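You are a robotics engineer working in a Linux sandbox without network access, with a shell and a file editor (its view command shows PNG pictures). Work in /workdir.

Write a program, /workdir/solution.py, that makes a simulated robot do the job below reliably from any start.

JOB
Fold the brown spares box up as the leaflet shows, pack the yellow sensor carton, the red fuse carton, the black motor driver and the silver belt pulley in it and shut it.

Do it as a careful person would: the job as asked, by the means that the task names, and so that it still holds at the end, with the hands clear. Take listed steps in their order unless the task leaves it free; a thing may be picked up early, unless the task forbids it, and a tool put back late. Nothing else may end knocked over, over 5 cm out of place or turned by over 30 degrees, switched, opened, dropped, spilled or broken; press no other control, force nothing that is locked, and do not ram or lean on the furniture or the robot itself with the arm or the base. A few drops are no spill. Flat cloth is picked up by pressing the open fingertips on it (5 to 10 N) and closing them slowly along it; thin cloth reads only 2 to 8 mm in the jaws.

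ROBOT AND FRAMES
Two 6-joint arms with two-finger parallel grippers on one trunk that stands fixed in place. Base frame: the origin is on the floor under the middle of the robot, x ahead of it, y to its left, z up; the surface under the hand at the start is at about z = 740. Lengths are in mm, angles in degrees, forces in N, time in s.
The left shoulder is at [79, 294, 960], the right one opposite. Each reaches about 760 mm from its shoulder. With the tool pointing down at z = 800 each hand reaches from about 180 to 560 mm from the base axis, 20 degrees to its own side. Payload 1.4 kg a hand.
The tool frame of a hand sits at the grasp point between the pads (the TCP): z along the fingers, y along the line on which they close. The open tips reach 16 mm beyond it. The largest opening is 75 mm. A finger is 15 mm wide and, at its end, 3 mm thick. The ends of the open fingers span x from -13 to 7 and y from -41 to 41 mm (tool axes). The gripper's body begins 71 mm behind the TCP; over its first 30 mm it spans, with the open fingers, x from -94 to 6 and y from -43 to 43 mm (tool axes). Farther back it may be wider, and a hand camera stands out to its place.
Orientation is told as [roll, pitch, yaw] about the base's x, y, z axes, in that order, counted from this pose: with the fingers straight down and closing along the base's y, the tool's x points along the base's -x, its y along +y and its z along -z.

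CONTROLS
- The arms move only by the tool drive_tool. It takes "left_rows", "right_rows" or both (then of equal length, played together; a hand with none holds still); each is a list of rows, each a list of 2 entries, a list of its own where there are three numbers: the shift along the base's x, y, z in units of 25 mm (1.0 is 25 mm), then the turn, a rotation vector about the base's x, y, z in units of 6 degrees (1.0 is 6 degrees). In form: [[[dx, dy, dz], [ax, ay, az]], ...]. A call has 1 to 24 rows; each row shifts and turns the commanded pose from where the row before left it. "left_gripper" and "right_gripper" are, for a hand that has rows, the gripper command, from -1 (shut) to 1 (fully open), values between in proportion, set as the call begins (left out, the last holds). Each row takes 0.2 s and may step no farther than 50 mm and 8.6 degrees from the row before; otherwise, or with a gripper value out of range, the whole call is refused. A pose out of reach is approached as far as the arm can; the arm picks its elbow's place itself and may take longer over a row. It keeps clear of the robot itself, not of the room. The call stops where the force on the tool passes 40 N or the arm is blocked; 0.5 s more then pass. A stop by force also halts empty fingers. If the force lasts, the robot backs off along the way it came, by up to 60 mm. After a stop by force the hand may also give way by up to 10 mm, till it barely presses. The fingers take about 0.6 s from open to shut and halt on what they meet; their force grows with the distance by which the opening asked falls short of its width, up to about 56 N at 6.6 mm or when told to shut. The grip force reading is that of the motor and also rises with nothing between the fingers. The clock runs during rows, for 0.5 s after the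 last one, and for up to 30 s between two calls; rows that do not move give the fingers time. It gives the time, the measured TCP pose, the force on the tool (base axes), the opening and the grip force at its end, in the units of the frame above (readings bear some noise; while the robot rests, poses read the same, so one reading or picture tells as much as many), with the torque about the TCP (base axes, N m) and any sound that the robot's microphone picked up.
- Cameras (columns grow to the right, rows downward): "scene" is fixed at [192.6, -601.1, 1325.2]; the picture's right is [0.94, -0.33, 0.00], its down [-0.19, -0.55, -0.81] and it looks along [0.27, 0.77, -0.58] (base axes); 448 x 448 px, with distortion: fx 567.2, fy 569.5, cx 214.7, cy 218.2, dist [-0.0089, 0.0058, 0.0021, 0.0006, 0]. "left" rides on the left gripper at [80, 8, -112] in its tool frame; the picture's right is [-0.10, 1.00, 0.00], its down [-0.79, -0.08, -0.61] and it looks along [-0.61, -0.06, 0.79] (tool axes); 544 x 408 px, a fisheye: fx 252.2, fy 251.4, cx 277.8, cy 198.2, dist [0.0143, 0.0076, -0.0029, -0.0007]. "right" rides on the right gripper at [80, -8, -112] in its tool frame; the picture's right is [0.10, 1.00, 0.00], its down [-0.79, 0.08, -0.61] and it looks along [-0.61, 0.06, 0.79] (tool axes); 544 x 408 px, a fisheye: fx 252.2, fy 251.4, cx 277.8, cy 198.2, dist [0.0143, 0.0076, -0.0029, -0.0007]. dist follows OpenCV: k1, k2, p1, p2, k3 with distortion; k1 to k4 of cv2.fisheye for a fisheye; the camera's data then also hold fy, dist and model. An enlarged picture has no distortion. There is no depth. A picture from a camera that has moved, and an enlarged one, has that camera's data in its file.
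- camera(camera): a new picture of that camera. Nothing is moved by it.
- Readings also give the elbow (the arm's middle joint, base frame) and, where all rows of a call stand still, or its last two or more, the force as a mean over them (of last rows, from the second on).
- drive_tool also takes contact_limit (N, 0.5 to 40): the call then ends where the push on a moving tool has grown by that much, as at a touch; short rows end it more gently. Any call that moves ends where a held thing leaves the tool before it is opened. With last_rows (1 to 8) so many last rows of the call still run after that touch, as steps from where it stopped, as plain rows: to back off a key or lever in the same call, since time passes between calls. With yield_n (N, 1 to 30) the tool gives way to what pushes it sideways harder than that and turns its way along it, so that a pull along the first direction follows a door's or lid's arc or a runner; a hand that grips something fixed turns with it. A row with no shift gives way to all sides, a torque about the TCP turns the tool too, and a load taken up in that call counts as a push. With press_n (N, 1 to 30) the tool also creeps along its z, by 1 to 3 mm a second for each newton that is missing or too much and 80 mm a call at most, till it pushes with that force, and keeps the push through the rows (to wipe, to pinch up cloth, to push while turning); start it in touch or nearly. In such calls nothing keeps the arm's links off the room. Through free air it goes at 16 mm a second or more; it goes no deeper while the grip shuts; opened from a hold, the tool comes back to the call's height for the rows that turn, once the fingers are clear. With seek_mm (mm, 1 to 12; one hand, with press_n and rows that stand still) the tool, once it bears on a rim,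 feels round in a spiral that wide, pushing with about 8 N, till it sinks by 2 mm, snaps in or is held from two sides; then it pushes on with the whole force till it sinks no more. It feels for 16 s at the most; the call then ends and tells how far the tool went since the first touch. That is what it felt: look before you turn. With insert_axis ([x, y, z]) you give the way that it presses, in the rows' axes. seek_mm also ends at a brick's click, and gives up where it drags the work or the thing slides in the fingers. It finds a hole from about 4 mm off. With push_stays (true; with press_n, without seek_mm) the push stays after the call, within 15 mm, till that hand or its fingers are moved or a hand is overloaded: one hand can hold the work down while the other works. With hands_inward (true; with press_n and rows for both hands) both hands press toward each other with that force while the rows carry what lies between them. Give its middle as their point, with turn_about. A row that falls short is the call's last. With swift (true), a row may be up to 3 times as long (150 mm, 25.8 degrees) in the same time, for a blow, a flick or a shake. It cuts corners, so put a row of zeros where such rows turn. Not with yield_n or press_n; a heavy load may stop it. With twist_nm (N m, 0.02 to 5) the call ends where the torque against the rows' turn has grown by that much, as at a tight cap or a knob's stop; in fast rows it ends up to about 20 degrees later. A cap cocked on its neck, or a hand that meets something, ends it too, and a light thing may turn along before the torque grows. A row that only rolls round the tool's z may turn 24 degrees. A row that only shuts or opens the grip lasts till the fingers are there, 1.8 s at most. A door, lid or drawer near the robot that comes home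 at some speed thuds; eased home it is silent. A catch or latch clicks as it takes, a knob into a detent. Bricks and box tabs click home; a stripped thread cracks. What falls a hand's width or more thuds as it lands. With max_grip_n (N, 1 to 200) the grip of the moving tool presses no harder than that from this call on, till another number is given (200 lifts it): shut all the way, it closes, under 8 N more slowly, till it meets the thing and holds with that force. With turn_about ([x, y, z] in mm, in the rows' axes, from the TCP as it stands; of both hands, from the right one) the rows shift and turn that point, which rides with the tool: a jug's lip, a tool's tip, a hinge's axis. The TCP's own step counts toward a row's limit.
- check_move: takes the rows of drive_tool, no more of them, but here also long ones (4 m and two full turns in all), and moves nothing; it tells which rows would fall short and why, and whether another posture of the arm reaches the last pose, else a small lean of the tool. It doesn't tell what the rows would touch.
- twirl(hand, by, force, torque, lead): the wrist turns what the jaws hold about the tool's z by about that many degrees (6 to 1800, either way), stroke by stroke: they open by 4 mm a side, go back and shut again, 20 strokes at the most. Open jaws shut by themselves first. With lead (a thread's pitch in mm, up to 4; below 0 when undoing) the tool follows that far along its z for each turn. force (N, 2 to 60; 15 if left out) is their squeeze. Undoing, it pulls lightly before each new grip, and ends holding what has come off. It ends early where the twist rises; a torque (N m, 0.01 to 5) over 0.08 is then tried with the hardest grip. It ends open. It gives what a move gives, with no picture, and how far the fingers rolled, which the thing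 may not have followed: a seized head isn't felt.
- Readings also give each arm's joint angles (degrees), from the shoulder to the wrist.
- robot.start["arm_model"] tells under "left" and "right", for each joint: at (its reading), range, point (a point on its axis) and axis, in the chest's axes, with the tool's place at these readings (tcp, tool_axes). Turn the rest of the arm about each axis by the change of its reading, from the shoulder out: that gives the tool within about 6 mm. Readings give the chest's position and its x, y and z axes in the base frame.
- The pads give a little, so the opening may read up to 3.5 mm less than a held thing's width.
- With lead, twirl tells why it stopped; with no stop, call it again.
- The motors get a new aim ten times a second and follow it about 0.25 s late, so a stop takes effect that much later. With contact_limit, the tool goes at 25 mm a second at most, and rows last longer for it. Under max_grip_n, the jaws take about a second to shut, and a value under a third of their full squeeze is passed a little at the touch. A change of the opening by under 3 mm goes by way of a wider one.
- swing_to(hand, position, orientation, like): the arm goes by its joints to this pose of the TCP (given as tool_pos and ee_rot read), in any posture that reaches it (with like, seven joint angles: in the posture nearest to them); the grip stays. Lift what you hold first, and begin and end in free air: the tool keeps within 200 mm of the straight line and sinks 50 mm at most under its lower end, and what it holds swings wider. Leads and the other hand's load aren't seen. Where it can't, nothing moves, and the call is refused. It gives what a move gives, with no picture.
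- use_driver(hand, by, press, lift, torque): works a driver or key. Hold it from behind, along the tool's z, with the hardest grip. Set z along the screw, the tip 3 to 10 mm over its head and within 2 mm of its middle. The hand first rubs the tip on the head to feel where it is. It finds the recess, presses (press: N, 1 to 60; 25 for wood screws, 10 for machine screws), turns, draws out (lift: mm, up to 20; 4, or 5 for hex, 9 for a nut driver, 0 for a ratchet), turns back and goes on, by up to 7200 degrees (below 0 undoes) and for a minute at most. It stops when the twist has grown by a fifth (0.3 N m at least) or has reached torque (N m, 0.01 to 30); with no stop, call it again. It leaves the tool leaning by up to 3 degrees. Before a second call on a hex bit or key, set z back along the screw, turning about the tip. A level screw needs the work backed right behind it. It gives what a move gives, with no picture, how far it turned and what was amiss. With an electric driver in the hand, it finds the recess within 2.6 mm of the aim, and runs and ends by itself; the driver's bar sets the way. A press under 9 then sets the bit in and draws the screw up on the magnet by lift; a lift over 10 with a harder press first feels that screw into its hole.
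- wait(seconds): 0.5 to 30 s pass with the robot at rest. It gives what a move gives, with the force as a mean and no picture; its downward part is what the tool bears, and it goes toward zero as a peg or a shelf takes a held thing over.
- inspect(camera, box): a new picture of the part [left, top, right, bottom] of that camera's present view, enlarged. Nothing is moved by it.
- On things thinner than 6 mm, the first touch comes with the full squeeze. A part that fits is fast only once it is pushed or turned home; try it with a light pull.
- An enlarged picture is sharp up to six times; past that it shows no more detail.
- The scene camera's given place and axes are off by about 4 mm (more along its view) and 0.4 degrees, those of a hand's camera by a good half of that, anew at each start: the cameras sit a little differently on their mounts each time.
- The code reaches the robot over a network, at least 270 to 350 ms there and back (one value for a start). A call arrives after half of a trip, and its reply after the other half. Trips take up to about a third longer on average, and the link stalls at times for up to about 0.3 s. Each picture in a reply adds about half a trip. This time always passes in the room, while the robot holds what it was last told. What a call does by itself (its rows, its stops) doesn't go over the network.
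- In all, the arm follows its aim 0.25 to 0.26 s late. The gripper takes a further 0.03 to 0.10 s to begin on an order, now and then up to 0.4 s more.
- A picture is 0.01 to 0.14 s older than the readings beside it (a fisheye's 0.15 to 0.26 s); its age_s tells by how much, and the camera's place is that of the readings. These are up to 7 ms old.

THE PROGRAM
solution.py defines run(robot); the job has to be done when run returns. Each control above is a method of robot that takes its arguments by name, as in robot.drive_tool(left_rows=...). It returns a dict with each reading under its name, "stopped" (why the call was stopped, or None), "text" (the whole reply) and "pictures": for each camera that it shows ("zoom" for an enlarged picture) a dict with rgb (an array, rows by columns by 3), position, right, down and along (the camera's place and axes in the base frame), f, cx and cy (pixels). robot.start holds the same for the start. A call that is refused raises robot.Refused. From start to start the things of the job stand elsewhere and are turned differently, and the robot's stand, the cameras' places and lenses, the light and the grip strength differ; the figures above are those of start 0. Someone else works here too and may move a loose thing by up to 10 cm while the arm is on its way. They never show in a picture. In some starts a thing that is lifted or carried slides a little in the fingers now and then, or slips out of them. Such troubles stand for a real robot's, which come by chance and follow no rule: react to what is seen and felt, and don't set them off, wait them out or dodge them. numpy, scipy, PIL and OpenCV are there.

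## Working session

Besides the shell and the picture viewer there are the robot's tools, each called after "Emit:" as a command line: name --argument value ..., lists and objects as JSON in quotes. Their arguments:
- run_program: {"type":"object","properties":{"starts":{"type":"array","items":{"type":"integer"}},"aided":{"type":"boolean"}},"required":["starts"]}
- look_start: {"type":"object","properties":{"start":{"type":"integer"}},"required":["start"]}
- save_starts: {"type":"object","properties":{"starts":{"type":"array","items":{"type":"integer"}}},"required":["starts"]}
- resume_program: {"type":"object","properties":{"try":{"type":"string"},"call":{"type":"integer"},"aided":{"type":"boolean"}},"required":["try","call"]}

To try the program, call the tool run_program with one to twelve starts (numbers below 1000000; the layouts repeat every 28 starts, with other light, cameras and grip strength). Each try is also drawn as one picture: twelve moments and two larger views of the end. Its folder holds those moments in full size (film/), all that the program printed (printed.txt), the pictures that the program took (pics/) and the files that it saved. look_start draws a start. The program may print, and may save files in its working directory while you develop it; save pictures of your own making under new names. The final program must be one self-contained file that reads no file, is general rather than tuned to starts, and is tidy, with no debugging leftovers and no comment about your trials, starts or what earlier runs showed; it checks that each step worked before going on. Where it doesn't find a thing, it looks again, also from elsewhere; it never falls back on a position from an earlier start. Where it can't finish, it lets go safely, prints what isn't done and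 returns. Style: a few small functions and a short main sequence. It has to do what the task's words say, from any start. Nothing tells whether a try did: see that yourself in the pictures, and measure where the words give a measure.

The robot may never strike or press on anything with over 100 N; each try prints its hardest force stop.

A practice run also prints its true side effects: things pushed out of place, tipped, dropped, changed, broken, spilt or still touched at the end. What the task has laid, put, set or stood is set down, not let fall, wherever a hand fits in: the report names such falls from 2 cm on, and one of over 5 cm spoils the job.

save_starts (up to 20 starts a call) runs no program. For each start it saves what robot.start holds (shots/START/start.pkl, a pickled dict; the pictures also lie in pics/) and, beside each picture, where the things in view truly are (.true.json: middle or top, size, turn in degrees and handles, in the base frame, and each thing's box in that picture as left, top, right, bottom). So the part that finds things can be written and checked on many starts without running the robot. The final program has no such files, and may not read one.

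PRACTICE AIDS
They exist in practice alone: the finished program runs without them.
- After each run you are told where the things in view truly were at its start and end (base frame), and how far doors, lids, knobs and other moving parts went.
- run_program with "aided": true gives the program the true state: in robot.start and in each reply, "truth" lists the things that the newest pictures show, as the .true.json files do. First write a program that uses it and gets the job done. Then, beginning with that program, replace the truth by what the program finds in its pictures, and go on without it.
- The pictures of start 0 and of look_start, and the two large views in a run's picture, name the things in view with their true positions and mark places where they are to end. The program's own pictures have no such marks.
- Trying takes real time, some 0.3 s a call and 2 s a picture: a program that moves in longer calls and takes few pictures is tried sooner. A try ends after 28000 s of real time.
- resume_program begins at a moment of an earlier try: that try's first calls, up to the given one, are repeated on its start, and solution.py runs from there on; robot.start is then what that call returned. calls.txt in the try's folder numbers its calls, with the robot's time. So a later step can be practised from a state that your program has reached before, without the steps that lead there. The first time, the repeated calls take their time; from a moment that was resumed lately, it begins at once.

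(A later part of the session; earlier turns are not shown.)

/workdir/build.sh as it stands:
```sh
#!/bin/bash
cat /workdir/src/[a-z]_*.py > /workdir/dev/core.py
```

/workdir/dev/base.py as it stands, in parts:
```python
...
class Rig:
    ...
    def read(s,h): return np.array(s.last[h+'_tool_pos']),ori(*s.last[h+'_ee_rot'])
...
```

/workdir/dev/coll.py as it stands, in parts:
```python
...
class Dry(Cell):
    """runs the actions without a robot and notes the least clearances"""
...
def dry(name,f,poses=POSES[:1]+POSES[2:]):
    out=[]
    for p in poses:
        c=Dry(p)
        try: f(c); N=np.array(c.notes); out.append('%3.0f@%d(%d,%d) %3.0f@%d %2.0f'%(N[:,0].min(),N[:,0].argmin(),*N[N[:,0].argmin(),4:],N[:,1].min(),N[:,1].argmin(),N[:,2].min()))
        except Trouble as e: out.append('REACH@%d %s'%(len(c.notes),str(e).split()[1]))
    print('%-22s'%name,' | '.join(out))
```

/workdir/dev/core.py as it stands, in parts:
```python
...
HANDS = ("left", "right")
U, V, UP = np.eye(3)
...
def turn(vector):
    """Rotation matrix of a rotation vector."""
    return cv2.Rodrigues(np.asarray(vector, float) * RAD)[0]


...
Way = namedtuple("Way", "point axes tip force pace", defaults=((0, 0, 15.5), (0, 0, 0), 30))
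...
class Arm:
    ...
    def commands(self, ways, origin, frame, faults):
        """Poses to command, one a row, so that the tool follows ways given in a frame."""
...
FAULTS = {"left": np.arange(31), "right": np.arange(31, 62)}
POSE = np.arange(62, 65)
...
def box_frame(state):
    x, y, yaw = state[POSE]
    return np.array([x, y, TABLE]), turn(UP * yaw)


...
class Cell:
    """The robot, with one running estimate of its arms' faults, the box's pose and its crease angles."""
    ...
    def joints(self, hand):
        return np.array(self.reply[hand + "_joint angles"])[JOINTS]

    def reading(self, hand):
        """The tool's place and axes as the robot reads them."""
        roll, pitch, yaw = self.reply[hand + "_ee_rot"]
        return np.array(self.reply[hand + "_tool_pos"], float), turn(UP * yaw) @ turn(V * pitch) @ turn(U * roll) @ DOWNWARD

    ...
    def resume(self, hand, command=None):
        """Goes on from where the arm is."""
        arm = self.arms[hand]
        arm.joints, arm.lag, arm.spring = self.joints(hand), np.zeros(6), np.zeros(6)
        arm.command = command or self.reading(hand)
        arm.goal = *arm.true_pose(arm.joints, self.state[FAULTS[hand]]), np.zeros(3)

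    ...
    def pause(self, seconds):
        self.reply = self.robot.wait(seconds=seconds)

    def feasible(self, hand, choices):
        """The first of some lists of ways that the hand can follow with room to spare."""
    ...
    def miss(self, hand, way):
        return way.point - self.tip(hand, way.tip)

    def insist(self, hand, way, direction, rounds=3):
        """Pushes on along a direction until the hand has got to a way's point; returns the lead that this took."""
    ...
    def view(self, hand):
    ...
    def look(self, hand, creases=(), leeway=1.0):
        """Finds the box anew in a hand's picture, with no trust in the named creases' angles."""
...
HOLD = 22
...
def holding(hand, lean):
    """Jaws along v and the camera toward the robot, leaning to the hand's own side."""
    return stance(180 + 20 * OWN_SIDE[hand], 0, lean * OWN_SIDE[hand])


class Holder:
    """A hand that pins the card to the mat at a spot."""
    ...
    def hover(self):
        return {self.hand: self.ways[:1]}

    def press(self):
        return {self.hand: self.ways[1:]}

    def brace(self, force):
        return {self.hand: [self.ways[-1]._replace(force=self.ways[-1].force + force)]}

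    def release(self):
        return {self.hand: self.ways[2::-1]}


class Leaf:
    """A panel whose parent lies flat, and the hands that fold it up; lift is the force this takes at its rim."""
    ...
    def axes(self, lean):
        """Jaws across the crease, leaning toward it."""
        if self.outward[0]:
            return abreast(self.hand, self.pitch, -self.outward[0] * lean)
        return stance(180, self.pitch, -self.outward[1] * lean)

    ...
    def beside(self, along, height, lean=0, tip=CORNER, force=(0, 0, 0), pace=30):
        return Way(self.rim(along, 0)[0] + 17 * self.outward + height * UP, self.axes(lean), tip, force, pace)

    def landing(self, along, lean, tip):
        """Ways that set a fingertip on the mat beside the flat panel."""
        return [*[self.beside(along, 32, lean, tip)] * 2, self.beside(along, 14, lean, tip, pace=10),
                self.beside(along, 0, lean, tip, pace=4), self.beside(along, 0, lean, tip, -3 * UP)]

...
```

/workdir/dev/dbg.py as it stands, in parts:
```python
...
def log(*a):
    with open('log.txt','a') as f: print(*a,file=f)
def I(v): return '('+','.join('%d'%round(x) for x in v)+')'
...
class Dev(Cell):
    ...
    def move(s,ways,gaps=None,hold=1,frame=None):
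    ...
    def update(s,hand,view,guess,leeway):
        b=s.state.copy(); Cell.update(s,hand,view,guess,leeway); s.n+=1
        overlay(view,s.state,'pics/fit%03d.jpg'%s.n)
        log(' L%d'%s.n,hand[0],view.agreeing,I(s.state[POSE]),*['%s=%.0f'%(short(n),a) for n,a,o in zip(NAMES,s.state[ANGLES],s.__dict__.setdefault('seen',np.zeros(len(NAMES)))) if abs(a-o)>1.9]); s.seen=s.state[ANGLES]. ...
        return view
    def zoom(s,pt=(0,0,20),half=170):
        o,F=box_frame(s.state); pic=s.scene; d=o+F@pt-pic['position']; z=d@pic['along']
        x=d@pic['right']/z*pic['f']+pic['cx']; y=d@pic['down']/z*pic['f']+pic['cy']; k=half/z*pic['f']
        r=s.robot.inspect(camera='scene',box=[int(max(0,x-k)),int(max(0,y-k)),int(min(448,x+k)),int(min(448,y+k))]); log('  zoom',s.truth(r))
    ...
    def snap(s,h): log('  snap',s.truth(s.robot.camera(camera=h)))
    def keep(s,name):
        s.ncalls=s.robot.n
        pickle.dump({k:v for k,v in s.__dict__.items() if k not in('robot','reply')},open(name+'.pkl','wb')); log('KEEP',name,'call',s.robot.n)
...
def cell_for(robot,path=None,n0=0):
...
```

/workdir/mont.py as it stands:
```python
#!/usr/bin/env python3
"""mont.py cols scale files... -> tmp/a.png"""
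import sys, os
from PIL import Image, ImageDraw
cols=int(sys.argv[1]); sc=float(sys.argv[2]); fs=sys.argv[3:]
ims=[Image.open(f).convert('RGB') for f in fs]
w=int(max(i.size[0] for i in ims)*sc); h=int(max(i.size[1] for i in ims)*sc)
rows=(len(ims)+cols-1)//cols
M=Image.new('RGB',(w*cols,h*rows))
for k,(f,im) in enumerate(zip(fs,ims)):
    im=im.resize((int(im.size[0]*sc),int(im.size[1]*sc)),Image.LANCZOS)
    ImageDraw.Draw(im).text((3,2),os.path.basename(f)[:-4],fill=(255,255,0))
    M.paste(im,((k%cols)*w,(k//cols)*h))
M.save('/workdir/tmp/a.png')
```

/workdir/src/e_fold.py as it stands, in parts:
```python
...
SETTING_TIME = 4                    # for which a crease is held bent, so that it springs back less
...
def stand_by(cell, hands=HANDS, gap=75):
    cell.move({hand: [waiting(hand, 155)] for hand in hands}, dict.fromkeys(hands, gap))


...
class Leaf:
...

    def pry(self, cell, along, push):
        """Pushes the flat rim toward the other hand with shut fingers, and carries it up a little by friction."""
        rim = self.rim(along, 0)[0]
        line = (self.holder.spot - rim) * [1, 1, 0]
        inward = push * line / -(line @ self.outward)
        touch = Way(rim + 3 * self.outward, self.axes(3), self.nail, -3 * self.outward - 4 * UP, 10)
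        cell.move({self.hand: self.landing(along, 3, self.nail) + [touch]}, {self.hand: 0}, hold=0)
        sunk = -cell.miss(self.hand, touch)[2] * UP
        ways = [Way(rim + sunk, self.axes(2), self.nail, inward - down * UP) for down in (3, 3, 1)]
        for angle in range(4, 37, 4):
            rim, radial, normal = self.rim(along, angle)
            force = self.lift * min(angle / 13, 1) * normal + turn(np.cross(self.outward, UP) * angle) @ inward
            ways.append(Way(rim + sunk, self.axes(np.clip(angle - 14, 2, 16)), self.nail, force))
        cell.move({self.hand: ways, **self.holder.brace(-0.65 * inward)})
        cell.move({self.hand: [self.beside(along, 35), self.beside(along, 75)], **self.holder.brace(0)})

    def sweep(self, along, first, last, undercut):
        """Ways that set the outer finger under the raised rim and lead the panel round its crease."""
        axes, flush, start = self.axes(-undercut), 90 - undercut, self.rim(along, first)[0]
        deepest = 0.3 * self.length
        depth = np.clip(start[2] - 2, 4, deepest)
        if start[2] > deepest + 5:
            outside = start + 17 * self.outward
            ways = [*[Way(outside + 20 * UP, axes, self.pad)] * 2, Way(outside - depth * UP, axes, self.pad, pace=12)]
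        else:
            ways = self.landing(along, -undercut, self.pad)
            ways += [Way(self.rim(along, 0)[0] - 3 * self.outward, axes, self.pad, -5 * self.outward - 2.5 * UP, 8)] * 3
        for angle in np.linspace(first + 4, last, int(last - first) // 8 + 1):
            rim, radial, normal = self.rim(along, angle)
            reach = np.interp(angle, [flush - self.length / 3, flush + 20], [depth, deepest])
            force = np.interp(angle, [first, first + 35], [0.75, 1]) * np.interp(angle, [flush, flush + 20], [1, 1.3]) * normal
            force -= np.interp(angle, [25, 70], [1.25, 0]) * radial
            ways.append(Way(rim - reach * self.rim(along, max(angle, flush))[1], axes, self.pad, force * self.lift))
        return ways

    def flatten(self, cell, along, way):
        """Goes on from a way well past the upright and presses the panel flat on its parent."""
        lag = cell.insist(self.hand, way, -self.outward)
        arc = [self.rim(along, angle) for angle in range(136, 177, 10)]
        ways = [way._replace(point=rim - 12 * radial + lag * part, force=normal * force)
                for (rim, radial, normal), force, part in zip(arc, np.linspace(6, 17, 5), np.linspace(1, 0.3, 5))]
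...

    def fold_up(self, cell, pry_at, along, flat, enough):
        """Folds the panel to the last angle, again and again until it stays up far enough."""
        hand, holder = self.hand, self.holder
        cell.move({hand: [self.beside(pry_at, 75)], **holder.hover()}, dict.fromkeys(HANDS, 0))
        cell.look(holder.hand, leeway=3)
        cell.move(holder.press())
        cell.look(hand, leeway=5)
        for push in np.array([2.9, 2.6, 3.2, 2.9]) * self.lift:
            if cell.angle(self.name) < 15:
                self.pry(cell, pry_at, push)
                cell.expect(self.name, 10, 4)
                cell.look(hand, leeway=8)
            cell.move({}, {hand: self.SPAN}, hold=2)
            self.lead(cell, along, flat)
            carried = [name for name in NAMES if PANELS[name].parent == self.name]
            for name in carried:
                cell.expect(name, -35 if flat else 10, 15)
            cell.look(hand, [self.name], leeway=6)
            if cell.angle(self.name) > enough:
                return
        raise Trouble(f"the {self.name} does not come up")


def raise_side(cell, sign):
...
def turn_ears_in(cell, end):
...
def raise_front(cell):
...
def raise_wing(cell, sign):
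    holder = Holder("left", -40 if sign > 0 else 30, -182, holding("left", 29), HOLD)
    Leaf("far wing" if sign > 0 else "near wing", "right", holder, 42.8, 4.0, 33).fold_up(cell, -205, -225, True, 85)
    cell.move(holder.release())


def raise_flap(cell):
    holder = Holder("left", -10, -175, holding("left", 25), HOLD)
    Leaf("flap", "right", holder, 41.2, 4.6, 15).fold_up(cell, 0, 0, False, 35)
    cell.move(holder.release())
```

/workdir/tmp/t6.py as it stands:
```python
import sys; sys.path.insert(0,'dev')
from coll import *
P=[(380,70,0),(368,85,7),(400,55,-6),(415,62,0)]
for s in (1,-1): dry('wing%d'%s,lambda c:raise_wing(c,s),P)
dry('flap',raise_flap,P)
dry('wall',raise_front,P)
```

```bash
cd /workdir; cat > solution.py <<'E'
import sys; sys.path.insert(0,'/workdir/dev')
from dbg import *
import dbg
def true(c,name):
    for x in c.reply.get('truth') or []:
        if x['name'].endswith(name): return x['now']
    return -99
def trial(c,L,tname,along,kind,lean,push,top=11):
    h=L.hand
    tip=L.nail if kind=='n' else L.pad
    rim=L.rim(along,0)[0]; line=(L.holder.spot-rim)*[1,1,0]; inward=push*line/-(line@L.outward)
    touch=Way(rim+3*L.outward,L.axes(lean),tip,-3*L.outward-4*UP,10)
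    Cell.move(c,{h:L.landing(along,lean,tip)+[touch]},{h:0 if kind=='n' else 40},hold=0)
    sunk=-c.miss(h,touch)[2]*UP
    ways=[Way(rim+sunk,L.axes(lean),tip,inward-d*UP) for d in (3,3,2)]
    Cell.move(c,{h:ways,**L.holder.brace(-0.65*inward)},hold=1)
    m0=c.miss(h,ways[-1]); a0=true(c,tname); ways=[]
    for a in (0,top/3,top*2/3,top):
        r,rad,n=L.rim(along,a); ways.append(Way(r+sunk,L.axes(lean),tip,L.lift*a/13*n+inward))
    Cell.move(c,{h:ways},hold=2)
    m1=c.miss(h,ways[-1]); a1=true(c,tname)
    log(kind,lean,push,'s%.0f'%sunk[2],I(-m0),I(-m1),'%.1f>%.1f'%(a0,a1))
    Cell.move(c,{h:[ways[0]._replace(force=(0,0,0)),L.beside(along,35),L.beside(along,75)],**L.holder.brace(0)})
    Cell.update(c,h,c.view(h),c.state,5)
def run(robot):
    c=cell_for(robot,'037/flat')
    for name,tn,hand,holder,length,lift,pitch,pushes in (('near side','right side','right',Holder('left',33,26,holding('left',29),HOLD),50.5,4,33,(11,8)),):
        L=Leaf(name,hand,holder,length,lift,pitch)
        c.move({hand:[L.beside(0,75)],**holder.hover()},dict.fromkeys(HANDS,0)); c.look(holder.hand,leeway=3); c.move(holder.press()); c.look(hand,leeway=5)
        for push in pushes:
            for kind,lean in (('n',3),('n',-4),('n',-11),('n',-18),('p',-5),('p',-10),('p',-16)):
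                trial(c,L,tn,0,kind,lean,push)
            log(I(c.state[POSE]))
        c.move(holder.release())
E
```

```text
(no output)
```

Emit:
resume_program --try "037_start10" --call 26 --aided true

```text
start 10: the program crashed; ended at 67 s after 7 calls; force stops 0; side effects: spares box is still touched; picture: runs/057_start10/film.png
truly, at the start (base frame, mm): brown spares box middle [367.0, 24.0, 741.0], turned 157.0 degrees; yellow sensor carton middle [565.0, 170.0, 750.0], turned 21.0 degrees; brown spares box inside top [367.0, 22.0, 743.0], turned 157.0 degrees; red fuse carton middle [617.0, 71.0, 750.0], turned 158.0 degrees; black motor driver middle [631.0, -19.0, 749.0], turned -92.0 degrees; silver belt pulley middle [624.0, -140.0, 750.0], turned -59.0 degrees; yellow plug middle [303.0, -431.0, 746.0], turned -90.0 degrees; yellow plug middle [303.0, -471.0, 746.0], turned -90.0 degrees; yellow plug middle [303.0, -391.0, 746.0], turned -90.0 degrees; yellow plug middle [303.0, -511.0, 746.0], turned -90.0 degrees; brown spares box right front ear middle [307.0, 161.0, 741.0], turned to -0.0 degrees (shut 90.0, open 0.0); brown spares box right side middle [267.0, 67.0, 741.0], turned to -0.0 degrees (shut 90.0, open 0.0); yellow lead middle [460.0, -432.0, 743.0]; yellow lead middle [460.0, -472.0, 743.0]; brown spares box front wall middle [408.0, 118.0, 741.0], turned to -0.0 degrees (shut 90.0, open 0.0); brown spares box wall top middle [419.0, 144.0, 741.0], turned to -0.0 degrees (shut 90.0, open 0.0)
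truly, at the end (base frame, mm): brown spares box middle [409.0, 63.0, 741.0], turned 180.0 degrees; yellow sensor carton middle [582.0, 172.0, 750.0], turned 14.0 degrees; brown spares box inside top [409.0, 61.0, 743.0], turned 180.0 degrees; red fuse carton middle [617.0, 71.0, 750.0], turned 158.0 degrees; black motor driver middle [631.0, -19.0, 749.0], turned -92.0 degrees; silver belt pulley middle [624.0, -140.0, 750.0], turned -59.0 degrees; brown spares box right side middle [299.0, 63.0, 742.0], turned to 0.2 degrees (shut 90.0, open 0.0); brown spares box front wall middle [409.0, 165.0, 742.0], turned to 0.2 degrees (shut 90.0, open 0.0); brown spares box left side middle [518.0, 62.0, 742.0], turned to 0.0 degrees (shut 90.0, open 0.0); brown spares box wall top middle [409.0, 194.0, 742.0], turned to -0.0 degrees (shut 90.0, open 0.0); brown spares box left front ear middle [518.0, 165.0, 742.0], turned to 0.4 degrees (shut 90.0, open 0.0); brown spares box right back ear middle [299.0, -39.0, 742.0], turned to 0.1 degrees (shut 90.0, open 0.0); brown spares box right front ear middle [299.0, 165.0, 742.0], turned to 0.0 degrees (shut 90.0, open 0.0); brown spares box inner wall middle [409.0, 222.0, 742.0], turned to 0.0 degrees (shut 90.0, open 0.0); brown spares box back wall middle [408.0, -40.0, 741.0], turned to 0.0 degrees (shut 90.0, open 0.0); brown spares box left back ear middle [518.0, -39.0, 742.0], turned to 0.1 degrees (shut 90.0, open 0.0)
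truly, parts that move: brown spares box right front ear turns from 90 (shut) to 0 (open) degrees: -0 at the start, -0 to -0 on the way, 0 at the end; brown spares box right side turns from 90 (shut) to 0 (open) degrees: -0 at the start, -0 to 0.2 on the way, 0.2 at the end; brown spares box front wall turns from 90 (shut) to 0 (open) degrees: -0 at the start, -0 to 0.2 on the way, 0.2 at the end; brown spares box wall top turns from 90 (shut) to 0 (open) degrees: -0 at the start, -0 to -0 on the way, -0 at the end; brown spares box inner wall turns from 90 (shut) to 0 (open) degrees: 0 at the start, 0 to 0 on the way, 0 at the end; brown spares box lid turns from 90 (shut) to 0 (open) degrees: -0 at the start, -0 to -0 on the way, -0 at the end; brown spares box back wall turns from 90 (shut) to 0 (open) degrees: 0 at the start, 0 to 0 on the way, 0 at the end; brown spares box right lid wing turns from 90 (shut) to 0 (open) degrees: 0 at the start, 0 to 0 on the way, 0 at the end
Traceback (most recent call last):
  File "solution.py", line 32, in run
    trial(c,L,tn,0,kind,lean,push)
    ~~~~~^^^^^^^^^^^^^^^^^^^^^^^^^
  File "solution.py", line 20, in trial
    Cell.move(c,{h:ways},hold=2)
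    ~~~~~~~~~^^^^^^^^^^^^^^^^^^^
  File "/workdir/dev/core.py", line 492, in move
    paths, hold = self.drive(paths, gaps, hold), 0
                  ~~~~~~~~~~^^^^^^^^^^^^^^^^^^^
  File "/workdir/dev/dbg.py", line 39, in drive
    r=Cell.drive(s,*a)
  File "/workdir/dev/core.py", line 510, in drive
    raise Trouble(stopped or "a move fell short")
core.Trouble: stopped in row 6 (right hand): the arm was blocked (hand on something outside); the commanded pose is now the measured one
```

```bash
cd /workdir; ./lg
```

```text
/workdir/runs/057_start10
t54 r(-152,0,75)e(0,-1,-2) l(33,26,75)e(-3,3,-4)| L1 l 180 (400,60,0)|t58 l(33,26,3)e(-7,-1,-2) b0.9| L2 r 122 (400,60,0)|
```

```bash
cd /workdir; python - <<'E'
s=open('solution.py').read()
s=s.replace("""                trial(c,L,tn,0,kind,lean,push)
""","""                try: trial(c,L,tn,0,kind,lean,push)
                except Trouble as e:
                    log('T',kind,lean,push,str(e)[:50])
                    for h in HANDS: c.resume(h)
                    c.move({hand:[L.beside(0,35),L.beside(0,75)],holder.hand:holder.ways[2:]}); c.look(hand,leeway=8)
""").replace("(11,8)","(7,9.5)")
open('solution.py','w').write(s)
E
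```

```text
(no output)
```

Emit:
resume_program --try "037_start10" --call 26 --aided true

```text
start 10: the program ran to its end; ended at 212 s after 73 calls; force stops 2, the hardest at 40 N; side effects: none; picture: runs/058_start10/film.png
truly, at the start (base frame, mm): brown spares box middle [367.0, 24.0, 741.0], turned 157.0 degrees; yellow sensor carton middle [565.0, 170.0, 750.0], turned 21.0 degrees; brown spares box inside top [367.0, 22.0, 743.0], turned 157.0 degrees; red fuse carton middle [617.0, 71.0, 750.0], turned 158.0 degrees; black motor driver middle [631.0, -19.0, 749.0], turned -92.0 degrees; silver belt pulley middle [624.0, -140.0, 750.0], turned -59.0 degrees; yellow plug middle [303.0, -431.0, 746.0], turned -90.0 degrees; yellow plug middle [303.0, -471.0, 746.0], turned -90.0 degrees; yellow plug middle [303.0, -391.0, 746.0], turned -90.0 degrees; yellow plug middle [303.0, -511.0, 746.0], turned -90.0 degrees; brown spares box right front ear middle [307.0, 161.0, 741.0], turned to -0.0 degrees (shut 90.0, open 0.0); brown spares box right side middle [267.0, 67.0, 741.0], turned to -0.0 degrees (shut 90.0, open 0.0); yellow lead middle [460.0, -432.0, 743.0]; yellow lead middle [460.0, -472.0, 743.0]; brown spares box front wall middle [408.0, 118.0, 741.0], turned to -0.0 degrees (shut 90.0, open 0.0); brown spares box wall top middle [419.0, 144.0, 741.0], turned to -0.0 degrees (shut 90.0, open 0.0)
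truly, at the end (base frame, mm): brown spares box middle [433.0, 57.0, 741.0], turned -178.0 degrees; yellow sensor carton middle [602.0, 174.0, 750.0], turned 7.0 degrees; brown spares box inside top [433.0, 55.0, 743.0], turned -178.0 degrees; red fuse carton middle [617.0, 71.0, 750.0], turned 158.0 degrees; black motor driver middle [631.0, -19.0, 749.0], turned -92.0 degrees; silver belt pulley middle [624.0, -140.0, 750.0], turned -59.0 degrees; brown spares box right side middle [323.0, 54.0, 742.0], turned to 0.1 degrees (shut 90.0, open 0.0); brown spares box front wall middle [430.0, 159.0, 742.0], turned to 0.3 degrees (shut 90.0, open 0.0); brown spares box left side middle [542.0, 60.0, 742.0], turned to 0.4 degrees (shut 90.0, open 0.0); brown spares box left front ear middle [539.0, 162.0, 742.0], turned to 0.6 degrees (shut 90.0, open 0.0); brown spares box wall top middle [429.0, 188.0, 742.0], turned to -0.1 degrees (shut 90.0, open 0.0); brown spares box right back ear middle [326.0, -48.0, 742.0], turned to 0.9 degrees (shut 90.0, open 0.0); brown spares box right front ear middle [320.0, 156.0, 742.0], turned to 0.2 degrees (shut 90.0, open 0.0); brown spares box inner wall middle [428.0, 216.0, 742.0], turned to -0.0 degrees (shut 90.0, open 0.0); brown spares box back wall middle [436.0, -46.0, 741.0], turned to 0.0 degrees (shut 90.0, open 0.0); brown spares box left back ear middle [545.0, -42.0, 742.0], turned to 0.3 degrees (shut 90.0, open 0.0)
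truly, parts that move: brown spares box right front ear turns from 90 (shut) to 0 (open) degrees: -0 at the start, -0 to 0.2 on the way, 0.2 at the end; brown spares box right side turns from 90 (shut) to 0 (open) degrees: -0 at the start, -0 to 7.9 on the way, 0.1 at the end; brown spares box front wall turns from 90 (shut) to 0 (open) degrees: -0 at the start, -0 to 0.3 on the way, 0.3 at the end; brown spares box wall top turns from 90 (shut) to 0 (open) degrees: -0 at the start, -0.1 to -0 on the way, -0.1 at the end; brown spares box inner wall turns from 90 (shut) to 0 (open) degrees: 0 at the start, 0 to 0 on the way, -0 at the end; brown spares box lid turns from 90 (shut) to 0 (open) degrees: -0 at the start, -0 to -0 on the way, -0 at the end; brown spares box back wall turns from 90 (shut) to 0 (open) degrees: 0 at the start, 0 to 0.1 on the way, 0 at the end; brown spares box right lid wing turns from 90 (shut) to 0 (open) degrees: 0 at the start, 0 to 0 on the way, 0 at the end
```

```bash
cd /workdir; ./lg
```

```text
/workdir/runs/058_start10
t54 r(-152,0,75)e(0,-1,-1) l(33,26,75)e(-1,2,-2)| L1 l 180 (400,61,0)|t58 l(33,26,3)e(-7,-1,-3) b0.9| L2 r 123 (400,61,0)|n 3 7 s-1 (-1,-7,-1) (-1,-8,-4) -0.0>7.0|n -4 7 s-1 (0,-7,-1) (0,-8,-5) 1.0>7.4|n -11 7 s-2 (1,-5,0) (0,-6,-3) 0.6>7.9|n -18 7 s-1 (31,-1,13) (51,25,44) -0.0>-0.0|T p -5 7 stopped in row 6 (right hand): the arm was blocked|t112 r(-152,0,75)e(4,1,2) g40 l(33,26,3)e(-9,-1,-2) b0.9 (412,62,741,0,0)| L3 r 122 (405,61,0)|T p -10 7 stopped in row 6 (right hand): the arm was blocked|t123 r(-152,0,75)e(4,0,1) g40 l(33,26,3)e(-5,-2,-2) b0.9| L4 r 122 (405,60,0)|T p -16 7 stopped in row 4 (right hand): the force on the to|t131 r(-152,0,75)e(-5,-3,0) g40 l(33,26,3)e(-8,-1,-3) b0.9| L5 r 123 (408,58,0)|(408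,58,0)|T n 3 9.5 stopped in row 6 (right hand): the arm was blocked|t143 r(-152,0,75)e(3,1,2) l(33,26,3)e(-10,-1,-2) b0.9 (413,60,741,1,0)| L6 r 123 (407,58,1)|T n -4 9.5 stopped in row 6 (right hand): the arm was blocked|t154 r(-152,0,75)e(3,-1,0) l(33,26,3)e(-5,-2,-1) b0.9| L7 r 126 (407,59,1)|T n -11 9.5 stopped in row 6 (right hand): the arm was blocked|t166 r(-152,0,75)e(3,1,1) l(33,26,3)e(-4,-1,-2) b0.9 (415,60,741,0,0)| L8 r 123 (411,57,0)|T n -18 9.5 stopped in row 5 (right hand): the force on the to|t174 r(-152,0,75)e(-7,-2,-6) l(33,26,3)e(-6,-2,-2) b0.9 (426,59,741,2,0)| L9 r 120 (421,55,1)|T p -5 9.5 stopped in row 6 (right hand): the arm was blocked|t186 r(-152,0,75)e(3,2,2) g40 l(33,26,3)e(-12,-1,-2) b0.9 (427,56,741,2,0)| L10 r 123 (421,55,2)|T p -10 9.5 stopped in row 6 (right hand): the arm was blocked|t197 r(-152,0,75)e(3,1,2) g40 l(33,26,3)e(-8,-1,-1) b0.9 (429,56,741,2,0)| L11 r 123 (423,56,2)|T p -16 9.5 stopped in row 6 (right hand): the arm was blocked|t209 r(-152,0,75)e(3,1,1) g40 l(33,26,3)e(-10,-2,-2) b0.9 (432,57,741,2,0)| L12 r 121 (428,53,1)|(428,53,1)|t212 l(33,26,75)e(-2,3,-4)|
```

```bash
cd /workdir; python - <<'E'
s=open('src/e_fold.py').read()
a=s.index('    def pry(self'); b=s.index('    def fold_up(')
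new='''    def pry(self, cell, along, push):
        """Pushes the flat rim toward the other hand with shut fingers, and carries it up a little by friction."""
        axes, rim = self.axes(-6), self.rim(along, 0)[0]
        line = (self.holder.spot - rim) * [1, 1, 0]
        inward = line / -(line @ self.outward)
        touch = Way(rim + 3 * self.outward, axes, self.nail, -3 * self.outward - 4 * UP, 10)
        cell.move({self.hand: self.landing(along, -6, self.nail) + [touch]}, {self.hand: 0}, hold=0)
        sunk = -cell.miss(self.hand, touch)[2] * UP
        ways = [Way(rim + sunk, axes, self.nail, max(push, 7) * inward - down * UP) for down in (3, 3, 2)]
        cell.move({self.hand: ways, **self.holder.brace(-0.65 * push * inward)})
        if cell.miss(self.hand, ways[0]) @ self.outward < 10:
            ways = []
            for angle in range(0, 35, 4):
                rim, radial, normal = self.rim(along, angle)
                force = self.lift * min(angle / 13, 1) * normal + turn(np.cross(self.outward, UP) * angle) @ inward * push
                ways.append(Way(rim + sunk, axes, self.nail, force))
            cell.move({self.hand: ways})
        cell.move({self.hand: [self.beside(along, 35), self.beside(along, 75)], **self.holder.brace(0)})

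    def sweep(self, along, first, last, undercut):
        """Ways that set the outer finger under the raised rim and lead the panel round its crease."""
        axes, flush, start = self.axes(-undercut), 90 - undercut, self.rim(along, first)[0]
        deepest = max(0.3 * self.length, 15)
        depth = np.clip(start[2] - 2, 4, deepest)
        if start[2] > deepest + 5:
            outside = start + 17 * self.outward
            ways = [*[Way(outside + 20 * UP, axes, self.pad)] * 2, Way(outside - depth * UP, axes, self.pad, pace=12)]
        else:
            ways = self.landing(along, -undercut, self.pad)
            ways += [Way(self.rim(along, 0)[0] - 3 * self.outward, axes, self.pad, -5 * self.outward - 2.5 * UP, 8)] * 3
        for angle in np.linspace(first + 4, last, int(last - first) // 8 + 1):
            rim, radial, normal = self.rim(along, angle)
            reach = np.interp(angle, [flush - self.length / 3, flush + 20], [depth, deepest])
            force = np.interp(angle, [first, first + 35], [0.75, 1]) * normal
            force -= np.interp(angle, [25, 70, 95, 120], [1.25, 0, 0, 0.5]) * radial
            ways.append(Way(rim - reach * self.rim(along, max(angle, flush))[1], axes, self.pad, force * self.lift))
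        return ways

    def flatten(self, cell, along, way):
        """Goes on from a way well past the upright and presses the panel flat on its parent."""
        lag = cell.insist(self.hand, way, -self.outward)
        ways = []
        for angle, force, part in zip(range(136, 177, 10), np.linspace(6, 17, 5), np.linspace(1, 0.3, 5)):
            rim, radial, _ = self.rim(along, angle)
            ways.append(way._replace(point=rim - 14 * radial + lag * part, force=-2 * part * self.outward - force * UP))
        cell.move({self.hand: ways, **self.holder.brace(0)}, hold=3)
        cell.pause(SETTING_TIME)
        cell.move({self.hand: [each._replace(force=(0, 0, 0)) for each in (ways[2], way)]}, hold=0)

    def lead(self, cell, along, flat):
        """Leads the raised panel upright, or on till it lies flat, and lets it spring back."""
        first, last = cell.angle(self.name), 126 if flat else 92
        ways = cell.feasible(self.hand, (self.sweep(along, first, last, undercut) for undercut in (15, 10, 5, 0)))
        cell.move({self.hand: ways, **self.holder.brace(2.5 * self.outward)})
        if flat:
            self.flatten(cell, along, ways[-1])
        away = ways[-1]._replace(point=ways[-1].point + 45 * self.outward + 30 * UP, force=(0, 0, 0))
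        cell.move({self.hand: [away, self.beside(along, 75)], **self.holder.brace(0)})

'''
s=s[:a]+new+s[b:]
s=s.replace("np.array([2.9, 2.6, 3.2, 2.9]) * self.lift","np.array([2.1, 2.4, 1.9, 2.7]) * self.lift")
open('src/e_fold.py','w').write(s)
E
./build.sh; cat >> tmp/t6.py <<'E'
for s in (1,-1): dry('side%d'%s,lambda c:raise_side(c,s),P)
E
python tmp/t6.py
cat > solution.py <<'E'
import sys; sys.path.insert(0,'/workdir/dev')
from dbg import *
def run(robot):
    c=cell_for(robot,'037/flat')
    raise_side(c,1); raise_side(c,-1); c.keep('sides')
    turn_ears_in(c,'front'); turn_ears_in(c,'back'); c.keep('ears')
    raise_front(c)
    stand_by(c); c.snap('left'); c.zoom(); c.keep('front')
    raise_wing(c,1); c.zoom(); raise_wing(c,-1); c.zoom(); raise_flap(c); stand_by(c); c.zoom(); c.keep('lid')
E
```

```text
wing1                   31@7(21,7)  31@5 15 |  27@7(21,7)  35@5 12 |  33@7(21,7)  39@8 21 |  31@7(21,7)  66@5 13
wing-1                  31@8(13,6)  17@7  8 |  31@8(13,6)  32@7 14 |  34@8(13,7)  20@2 10 |  31@8(13,6)  52@7 15
flap                    70@7(5,5)  61@7 40 |  70@7(21,9)  65@7 40 |  70@7(5,5)  67@5 39 |  70@7(5,5)  93@5 39
wall                    32@12(21,19)  77@8 40 |  32@12(21,19)  50@7 37 |  35@12(21,19)  89@8 37 |  37@12(21,19) 111@5 38
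side1                   38@7(7,19)  28@8 10 |  41@7(7,19)  25@8 26 | REACH@2 left | REACH@2 left
side-1                  34@8(13,6)   5@7 39 |  34@8(13,6)  -5@7 39 |  34@8(13,6)  26@7 38 |  34@8(13,6)  39@7 38
```

```bash
cd /workdir; python - <<'E'
s=open('src/e_fold.py').read()
s=s.replace('''        axes, rim = self.axes(-6), self.rim(along, 0)[0]
''','''        landing = cell.feasible(self.hand, (self.landing(along, lean, self.nail) for lean in (-6, -3, 0, 3, 6)))
        axes, rim = landing[0].axes, self.rim(along, 0)[0]
''').replace("cell.move({self.hand: self.landing(along, -6, self.nail) + [touch]}","cell.move({self.hand: landing + [touch]}")
open('src/e_fold.py','w').write(s)
E
./build.sh; python tmp/t6.py | tail -2
```

```text
side1                   38@7(7,19)  28@8 10 |  41@7(7,19)  25@8 26 |  35@7(7,19)  40@5 15 |  41@7(7,19)  60@1 18
side-1                  34@8(13,6)   5@7 39 |  34@8(13,6)  -5@7 39 |  34@8(13,6)  26@7 38 |  34@8(13,6)  39@7 38
```

Emit:
resume_program --try "037_start10" --call 26 --aided true

```text
start 10: the program crashed; ended at 75 s after 11 calls; force stops 1, the hardest at 40 N; side effects: spares box is still touched; picture: runs/059_start10/film.png
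truly, at the start (base frame, mm): brown spares box middle [367.0, 24.0, 741.0], turned 157.0 degrees; yellow sensor carton middle [565.0, 170.0, 750.0], turned 21.0 degrees; brown spares box inside top [367.0, 22.0, 743.0], turned 157.0 degrees; red fuse carton middle [617.0, 71.0, 750.0], turned 158.0 degrees; black motor driver middle [631.0, -19.0, 749.0], turned -92.0 degrees; silver belt pulley middle [624.0, -140.0, 750.0], turned -59.0 degrees; yellow plug middle [303.0, -431.0, 746.0], turned -90.0 degrees; yellow plug middle [303.0, -471.0, 746.0], turned -90.0 degrees; yellow plug middle [303.0, -391.0, 746.0], turned -90.0 degrees; yellow plug middle [303.0, -511.0, 746.0], turned -90.0 degrees; brown spares box right front ear middle [307.0, 161.0, 741.0], turned to -0.0 degrees (shut 90.0, open 0.0); brown spares box right side middle [267.0, 67.0, 741.0], turned to -0.0 degrees (shut 90.0, open 0.0); yellow lead middle [460.0, -432.0, 743.0]; yellow lead middle [460.0, -472.0, 743.0]; brown spares box front wall middle [408.0, 118.0, 741.0], turned to -0.0 degrees (shut 90.0, open 0.0); brown spares box wall top middle [419.0, 144.0, 741.0], turned to -0.0 degrees (shut 90.0, open 0.0)
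truly, at the end (base frame, mm): brown spares box middle [408.0, 62.0, 741.0], turned -180.0 degrees; yellow sensor carton middle [582.0, 172.0, 750.0], turned 14.0 degrees; brown spares box inside top [408.0, 60.0, 743.0], turned -180.0 degrees; red fuse carton middle [617.0, 71.0, 750.0], turned 158.0 degrees; black motor driver middle [631.0, -19.0, 749.0], turned -92.0 degrees; silver belt pulley middle [624.0, -140.0, 750.0], turned -59.0 degrees; brown spares box left side middle [518.0, 62.0, 742.0], turned to 0.0 degrees (shut 90.0, open 0.0); brown spares box right side middle [298.0, 62.0, 742.0], turned to 0.1 degrees (shut 90.0, open 0.0); brown spares box back wall middle [408.0, -40.0, 742.0], turned to 0.1 degrees (shut 90.0, open 0.0); brown spares box left front ear middle [517.0, 165.0, 742.0], turned to 0.4 degrees (shut 90.0, open 0.0); brown spares box right back ear middle [299.0, -40.0, 742.0], turned to 0.1 degrees (shut 90.0, open 0.0); brown spares box left back ear middle [518.0, -39.0, 742.0], turned to 0.3 degrees (shut 90.0, open 0.0); brown spares box front wall middle [408.0, 164.0, 742.0], turned to 0.1 degrees (shut 90.0, open 0.0); brown spares box right front ear middle [298.0, 164.0, 742.0], turned to 0.0 degrees (shut 90.0, open 0.0); brown spares box lid middle [409.0, -137.0, 742.0], turned to -0.1 degrees (shut 90.0, open 0.0); brown spares box wall top middle [407.0, 193.0, 742.0], turned to -0.0 degrees (shut 90.0, open 0.0)
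truly, parts that move: brown spares box right front ear turns from 90 (shut) to 0 (open) degrees: -0 at the start, -0 to -0 on the way, 0 at the end; brown spares box right side turns from 90 (shut) to 0 (open) degrees: -0 at the start, -0 to 0.1 on the way, 0.1 at the end; brown spares box front wall turns from 90 (shut) to 0 (open) degrees: -0 at the start, -0 to 0.1 on the way, 0.1 at the end; brown spares box wall top turns from 90 (shut) to 0 (open) degrees: -0 at the start, -0 to -0 on the way, -0 at the end; brown spares box inner wall turns from 90 (shut) to 0 (open) degrees: 0 at the start, 0 to 0 on the way, 0 at the end; brown spares box lid turns from 90 (shut) to 0 (open) degrees: -0 at the start, -0.1 to -0 on the way, -0.1 at the end; brown spares box back wall turns from 90 (shut) to 0 (open) degrees: 0 at the start, 0 to 0.1 on the way, 0.1 at the end; brown spares box right lid wing turns from 90 (shut) to 0 (open) degrees: 0 at the start, 0 to 0 on the way, 0 at the end
Traceback (most recent call last):
  File "solution.py", line 5, in run
    raise_side(c,1); raise_side(c,-1); c.keep('sides')
    ~~~~~~~~~~^^^^^
  File "/workdir/dev/core.py", line 849, in raise_side
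    Leaf(side + " side", hand, holder, 50.5, 4.0, 33).fold_up(cell, 0, 20 * own, True, 76)
    ~~~~~~~~~~~~~~~~~~~~~~~~~~~~~~~~~~~~~~~~~~~~~~~~~~~~~~~~~^^^^^^^^^^^^^^^^^^^^^^^^^^^^^
  File "/workdir/dev/core.py", line 834, in fold_up
    self.lead(cell, along, flat)
    ~~~~~~~~~^^^^^^^^^^^^^^^^^^^
  File "/workdir/dev/core.py", line 815, in lead
    cell.move({self.hand: ways, **self.holder.brace(2.5 * self.outward)})
    ~~~~~~~~~^^^^^^^^^^^^^^^^^^^^^^^^^^^^^^^^^^^^^^^^^^^^^^^^^^^^^^^^^^^^
  File "/workdir/dev/dbg.py", line 32, in move
    try: Cell.move(s,ways,gaps,hold,frame)
         ~~~~~~~~~^^^^^^^^^^^^^^^^^^^^^^^^
  File "/workdir/dev/core.py", line 492, in move
    paths, hold = self.drive(paths, gaps, hold), 0
                  ~~~~~~~~~~^^^^^^^^^^^^^^^^^^^
  File "/workdir/dev/dbg.py", line 39, in drive
    r=Cell.drive(s,*a)
  File "/workdir/dev/core.py", line 510, in drive
    raise Trouble(stopped or "a move fell short")
core.Trouble: stopped in row 12 (left hand): the force on the tool passed its limit at 40 N (the readings are from after the stop); the commanded pose is now the measured one
```

```bash
cd /workdir; ./lg
```

```text
/workdir/runs/059_start10
t54 l(152,0,75)e(0,1,3) r(-44,-26,75)e(-2,-1,-4)| L1 r 222 (401,62,1)|t58 r(-44,-26,3)e(-7,-1,-1) b0.9| L2 l 162 (401,58,1)|t62 l(138,0,0)e(-30,14,-17) b0.2|t64 l(134,0,-17)e(-6,6,16) b0.9 r(-44,-26,3)e(-7,2,1) b0.9|t67 l(128,0,10)e(-82,-7,-7) b0.0|t69 l(152,0,75)e(-3,-4,-3) r(-44,-26,3)e(-7,0,-1) b0.9| L3 l 140 (404,59,1) FS=5|t71|TROUBLE stopped in row 12 (left hand): the force on the tool passed its limit at 40 N (the readings are from after the stop); the commanded pose is now the measured one []|
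```

```bash
cd /workdir; cat runs/059_start10/calls.txt | tail -12; cat > tmp/t7.py <<'E'
import sys; sys.path.insert(0,'dev')
from coll import *
np.set_printoptions(precision=1,suppress=True,linewidth=200)
c=Dry((401,58,1)); L=Leaf('far side','left',Holder('right',-44,-26,holding('right',29),22),50.5,4,33)
c.move({'left':[L.beside(0,75)]})
for lean in (-6,-3,0,3):
    a=copy(c.arms['left'])
    try:
        a.commands(L.landing(0,lean,L.nail),*box_frame(c.state),c.state[FAULTS['left']]); print(lean,a.joints,a.spring)
        a.commands([Way(L.rim(0,0)[0]+3*U,L.axes(lean),L.nail,-3*U-4*UP,10)],*box_frame(c.state),c.state[FAULTS['left']]); print('   ',a.joints,a.spring,a.command[0],a.goal[0])
    except Trouble as e: print(lean,e)
print(a.limits.T)
E
python tmp/t7.py; ls runs/059_start10/film
```

```text
26 49.4 s camera
27 53.9 s drive_tool
28 54.2 s camera
29 57.8 s drive_tool
30 58.2 s camera
31 61.8 s drive_tool
32 63.8 s drive_tool
33 66.7 s drive_tool
34 69.2 s drive_tool
35 69.5 s camera
36 71.2 s drive_tool
37 74.5 s drive_tool
-6 the left hand cannot reach [556.  64. 788.]
-3 [ 19.9  73.6  39.8  56.   57.9 -65.2] [ 0.   1.2  0.6  0.5  1.2 -0.1]
    [ 20.5  68.2  50.7  50.2  58.  -64.6] [0.6 2.  1.5 5.1 0.  0.8] [551.8  64.1 827.9] [541.6  63.4 756.5]
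0 [ 20.3  68.5  50.1  47.9  59.1 -65.1] [ 0.   1.2  0.6  0.7  1.1 -0. ]
    [ 20.9  64.3  58.7  43.2  59.2 -64.4] [ 0.6  2.   1.6  5.5 -0.2  0.8] [551.8  64.1 827.9] [540.7  63.3 756.6]
3 [ 20.7  64.7  58.1  40.9  60.3 -65. ] [0.  1.2 0.7 1.  1.  0. ]
    [ 21.3  61.   65.4  36.9  60.4 -64.3] [ 0.6  2.   1.6  5.8 -0.3  0.9] [551.8  64.1 827.9] [539.9  63.3 756.7]
[[-148.  -88.    2.  -88.    2. -118.]
 [ 173.  118.  175.   88.  178.  118.]]
00_49s.png
01_49s.png
02_54s.png
03_54s.png
04_62s.png
05_62s.png
06_69s.png
07_69s.png
08_75s.png
09_75s.png
10_75s.png
11_75s.png
```

```bash
cd /workdir; ./mont.py 3 1 runs/059_start10/film/04_62s.png runs/059_start10/film/06_69s.png runs/059_start10/film/08_75s.png; ls runs/059_start10/pics
```

```text
037_right.json
037_right.png
040_right.json
040_right.png
042_left.json
042_left.png
049_left.json
049_left.png
fit001.jpg
fit002.jpg
fit003.jpg
```

View /workdir/tmp/a.png

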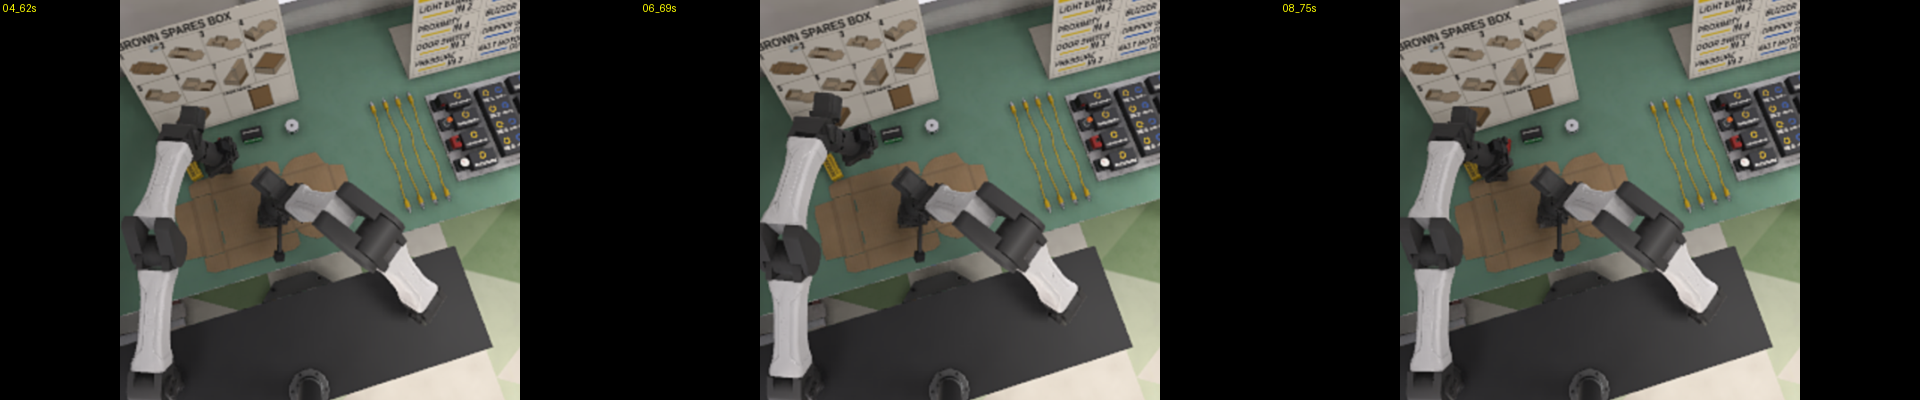

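```bash
cd /workdir; cp solution.py tmp/full.py; cat > solution.py <<'E'
import sys; sys.path.insert(0,'/workdir/dev')
from dbg import *
def run(robot):
    c=cell_for(robot,'037/flat')
    holder=Holder('right',-44,-26,holding('right',29),22); L=Leaf('far side','left',holder,50.5,4,33); h='left'
    c.move({h:[L.beside(0,75)],**holder.hover()},dict.fromkeys(HANDS,0)); c.look(holder.hand,leeway=3); c.move(holder.press()); c.look(h,leeway=5)
    landing = c.feasible(h, (L.landing(0, lean, L.nail) for lean in (-6, -3, 0, 3, 6)))
    def show():
        a=c.arms[h]; log('   ',c.joints(h),a.joints,a.spring,c.reply['left_joint angles'][2],c.reading(h)[0],a.command[0],c.reply['left_force'])
    for w in landing[1:]+[Way(L.rim(0,0)[0]+3*U,landing[0].axes,L.nail,-3*U-4*UP,10)]:
        c.move({h:[w]},hold=0); show()
    c.zoom((134,0,10),70)
E
```

```text
(no output)
```

Emit:
resume_program --try "037_start10" --call 26 --aided true

```text
start 10: the program ran to its end; ended at 66 s after 10 calls; force stops 0; side effects: spares box is still touched; spares box left side is still touched; picture: runs/060_start10/film.png
truly, at the start (base frame, mm): brown spares box middle [367.0, 24.0, 741.0], turned 157.0 degrees; yellow sensor carton middle [565.0, 170.0, 750.0], turned 21.0 degrees; brown spares box inside top [367.0, 22.0, 743.0], turned 157.0 degrees; red fuse carton middle [617.0, 71.0, 750.0], turned 158.0 degrees; black motor driver middle [631.0, -19.0, 749.0], turned -92.0 degrees; silver belt pulley middle [624.0, -140.0, 750.0], turned -59.0 degrees; yellow plug middle [303.0, -431.0, 746.0], turned -90.0 degrees; yellow plug middle [303.0, -471.0, 746.0], turned -90.0 degrees; yellow plug middle [303.0, -391.0, 746.0], turned -90.0 degrees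; yellow plug middle [303.0, -511.0, 746.0], turned -90.0 degrees; brown spares box right front ear middle [307.0, 161.0, 741.0], turned to -0.0 degrees (shut 90.0, open 0.0); brown spares box right side middle [267.0, 67.0, 741.0], turned to -0.0 degrees (shut 90.0, open 0.0); yellow lead middle [460.0, -432.0, 743.0]; yellow lead middle [460.0, -472.0, 743.0]; brown spares box front wall middle [408.0, 118.0, 741.0], turned to -0.0 degrees (shut 90.0, open 0.0); brown spares box wall top middle [419.0, 144.0, 741.0], turned to -0.0 degrees (shut 90.0, open 0.0)
truly, at the end (base frame, mm): brown spares box middle [408.0, 62.0, 741.0], turned -180.0 degrees; yellow sensor carton middle [582.0, 172.0, 750.0], turned 14.0 degrees; brown spares box inside top [408.0, 60.0, 743.0], turned -180.0 degrees; red fuse carton middle [617.0, 71.0, 750.0], turned 158.0 degrees; black motor driver middle [631.0, -19.0, 749.0], turned -92.0 degrees; silver belt pulley middle [624.0, -140.0, 750.0], turned -59.0 degrees; brown spares box left side middle [518.0, 62.0, 741.0], turned to -0.0 degrees (shut 90.0, open 0.0); brown spares box right side middle [298.0, 62.0, 741.0], turned to 0.1 degrees (shut 90.0, open 0.0); brown spares box back wall middle [408.0, -40.0, 741.0], turned to 0.1 degrees (shut 90.0, open 0.0); brown spares box right back ear middle [299.0, -40.0, 742.0], turned to 0.1 degrees (shut 90.0, open 0.0); brown spares box left front ear middle [517.0, 165.0, 742.0], turned to 0.4 degrees (shut 90.0, open 0.0); brown spares box left back ear middle [518.0, -39.0, 742.0], turned to 0.1 degrees (shut 90.0, open 0.0); brown spares box front wall middle [408.0, 164.0, 742.0], turned to 0.2 degrees (shut 90.0, open 0.0); brown spares box right front ear middle [298.0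, 164.0, 742.0], turned to 0.0 degrees (shut 90.0, open 0.0); brown spares box lid middle [409.0, -137.0, 742.0], turned to -0.1 degrees (shut 90.0, open 0.0); brown spares box right lid wing middle [310.0, -141.0, 742.0], turned to 0.0 degrees (shut 90.0, open 0.0)
truly, parts that move: brown spares box right front ear turns from 90 (shut) to 0 (open) degrees: -0 at the start, -0 to -0 on the way, 0 at the end; brown spares box right side turns from 90 (shut) to 0 (open) degrees: -0 at the start, -0 to 0.1 on the way, 0.1 at the end; brown spares box front wall turns from 90 (shut) to 0 (open) degrees: -0 at the start, -0 to 0.2 on the way, 0.2 at the end; brown spares box wall top turns from 90 (shut) to 0 (open) degrees: -0 at the start, -0 to -0 on the way, -0 at the end; brown spares box inner wall turns from 90 (shut) to 0 (open) degrees: 0 at the start, 0 to 0 on the way, 0 at the end; brown spares box lid turns from 90 (shut) to 0 (open) degrees: -0 at the start, -0.1 to -0 on the way, -0.1 at the end; brown spares box back wall turns from 90 (shut) to 0 (open) degrees: 0 at the start, 0 to 0.1 on the way, 0.1 at the end; brown spares box right lid wing turns from 90 (shut) to 0 (open) degrees: 0 at the start, 0 to 0 on the way, 0 at the end
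```

```bash
cd /workdir; ./lg
```

```text
/workdir/runs/060_start10
t54 l(152,0,75)e(0,1,3) r(-44,-26,75)e(-2,-1,-4)| L1 r 222 (401,62,1)|t58 r(-44,-26,3)e(-7,0,-2) b0.9| L2 l 162 (401,58,1)|t60 l(152,0,32)e(5,1,3)| [ 19.8 77.9 21.8 68.5 58.1 -66. ] [ 19.9 78.1 22.1 68.9 57.6 -65.9] [0. 0. 0. 0. 0. 0.] 0.0 [569.2 60. 797.8] [563.4 61.2 791.9] [-5.2, 1.6, 0.1]|t61 l(152,0,14)e(-20,8,-7)| [ 19.6 79. 26.1 69.4 56.8 -65.9] [ 19.9 78.1 26.2 64.9 57.5 -65.9] [0. 0. 0. 0. 0. 0.] 0.0 [546.2 66.5 769.1] [564. 60.7 771.3] [1.4, -0.2, 3.6]|t63 l(152,0,0)e(-15,6,1)| [ 19.6 79.4 26.8 67. 56.8 -65.7] [ 19.9 78.6 28.3 62.3 57.5 -65.9] [0. 0. 0. 0. 0. 0.] 0.0 [550.9 64.6 762.2] [562. 61.2 751.8] [1.0, 0.6, 4.8]|t64 l(152,0,0)e(-17,6,2) b1.0| [ 19.4 78.6 28.5 66. 56.2 -65.6] [ 19.9 78.6 28.3 62.3 57.5 -65.9] [ 0. 1.2 0.6 0.5 1.2 -0.1] 0.0 [550.6 64.6 762.8] [554.5 67.5 736.2] [-0.1, 1.7, 8.7]|t65 l(138,0,0)e(-29,13,-17) b0.2| [ 20. 73.2 43.7 59.7 56.9 -65.1] [ 20.5 70.9 43.9 54. 57.6 -65.3] [0.6 2.1 1.5 5.2 0.1 0.8] 0.0 [523.3 70.1 743.4] [514.8 62.4 743.4] [8.2, 0.3, 1.4]| zoom|
050_zoom 
```

```bash
cd /workdir; ./mont.py 2 1.3 runs/060_start10/pics/050_zoom.png runs/060_start10/film/11*.png; cat runs/060_start10/pics/050_zoom.json | head -c 300
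```

```text
{"position": [180.5, -64.2, 1753.3], "right": [-0.28, -0.96, 0.0], "down": [-0.9335, 0.2723, -0.2334], "along": [0.224, -0.0653, -0.9724], "f": 3309.4, "cx": 915.8, "cy": 425.3, "age_s": 0.048}
```

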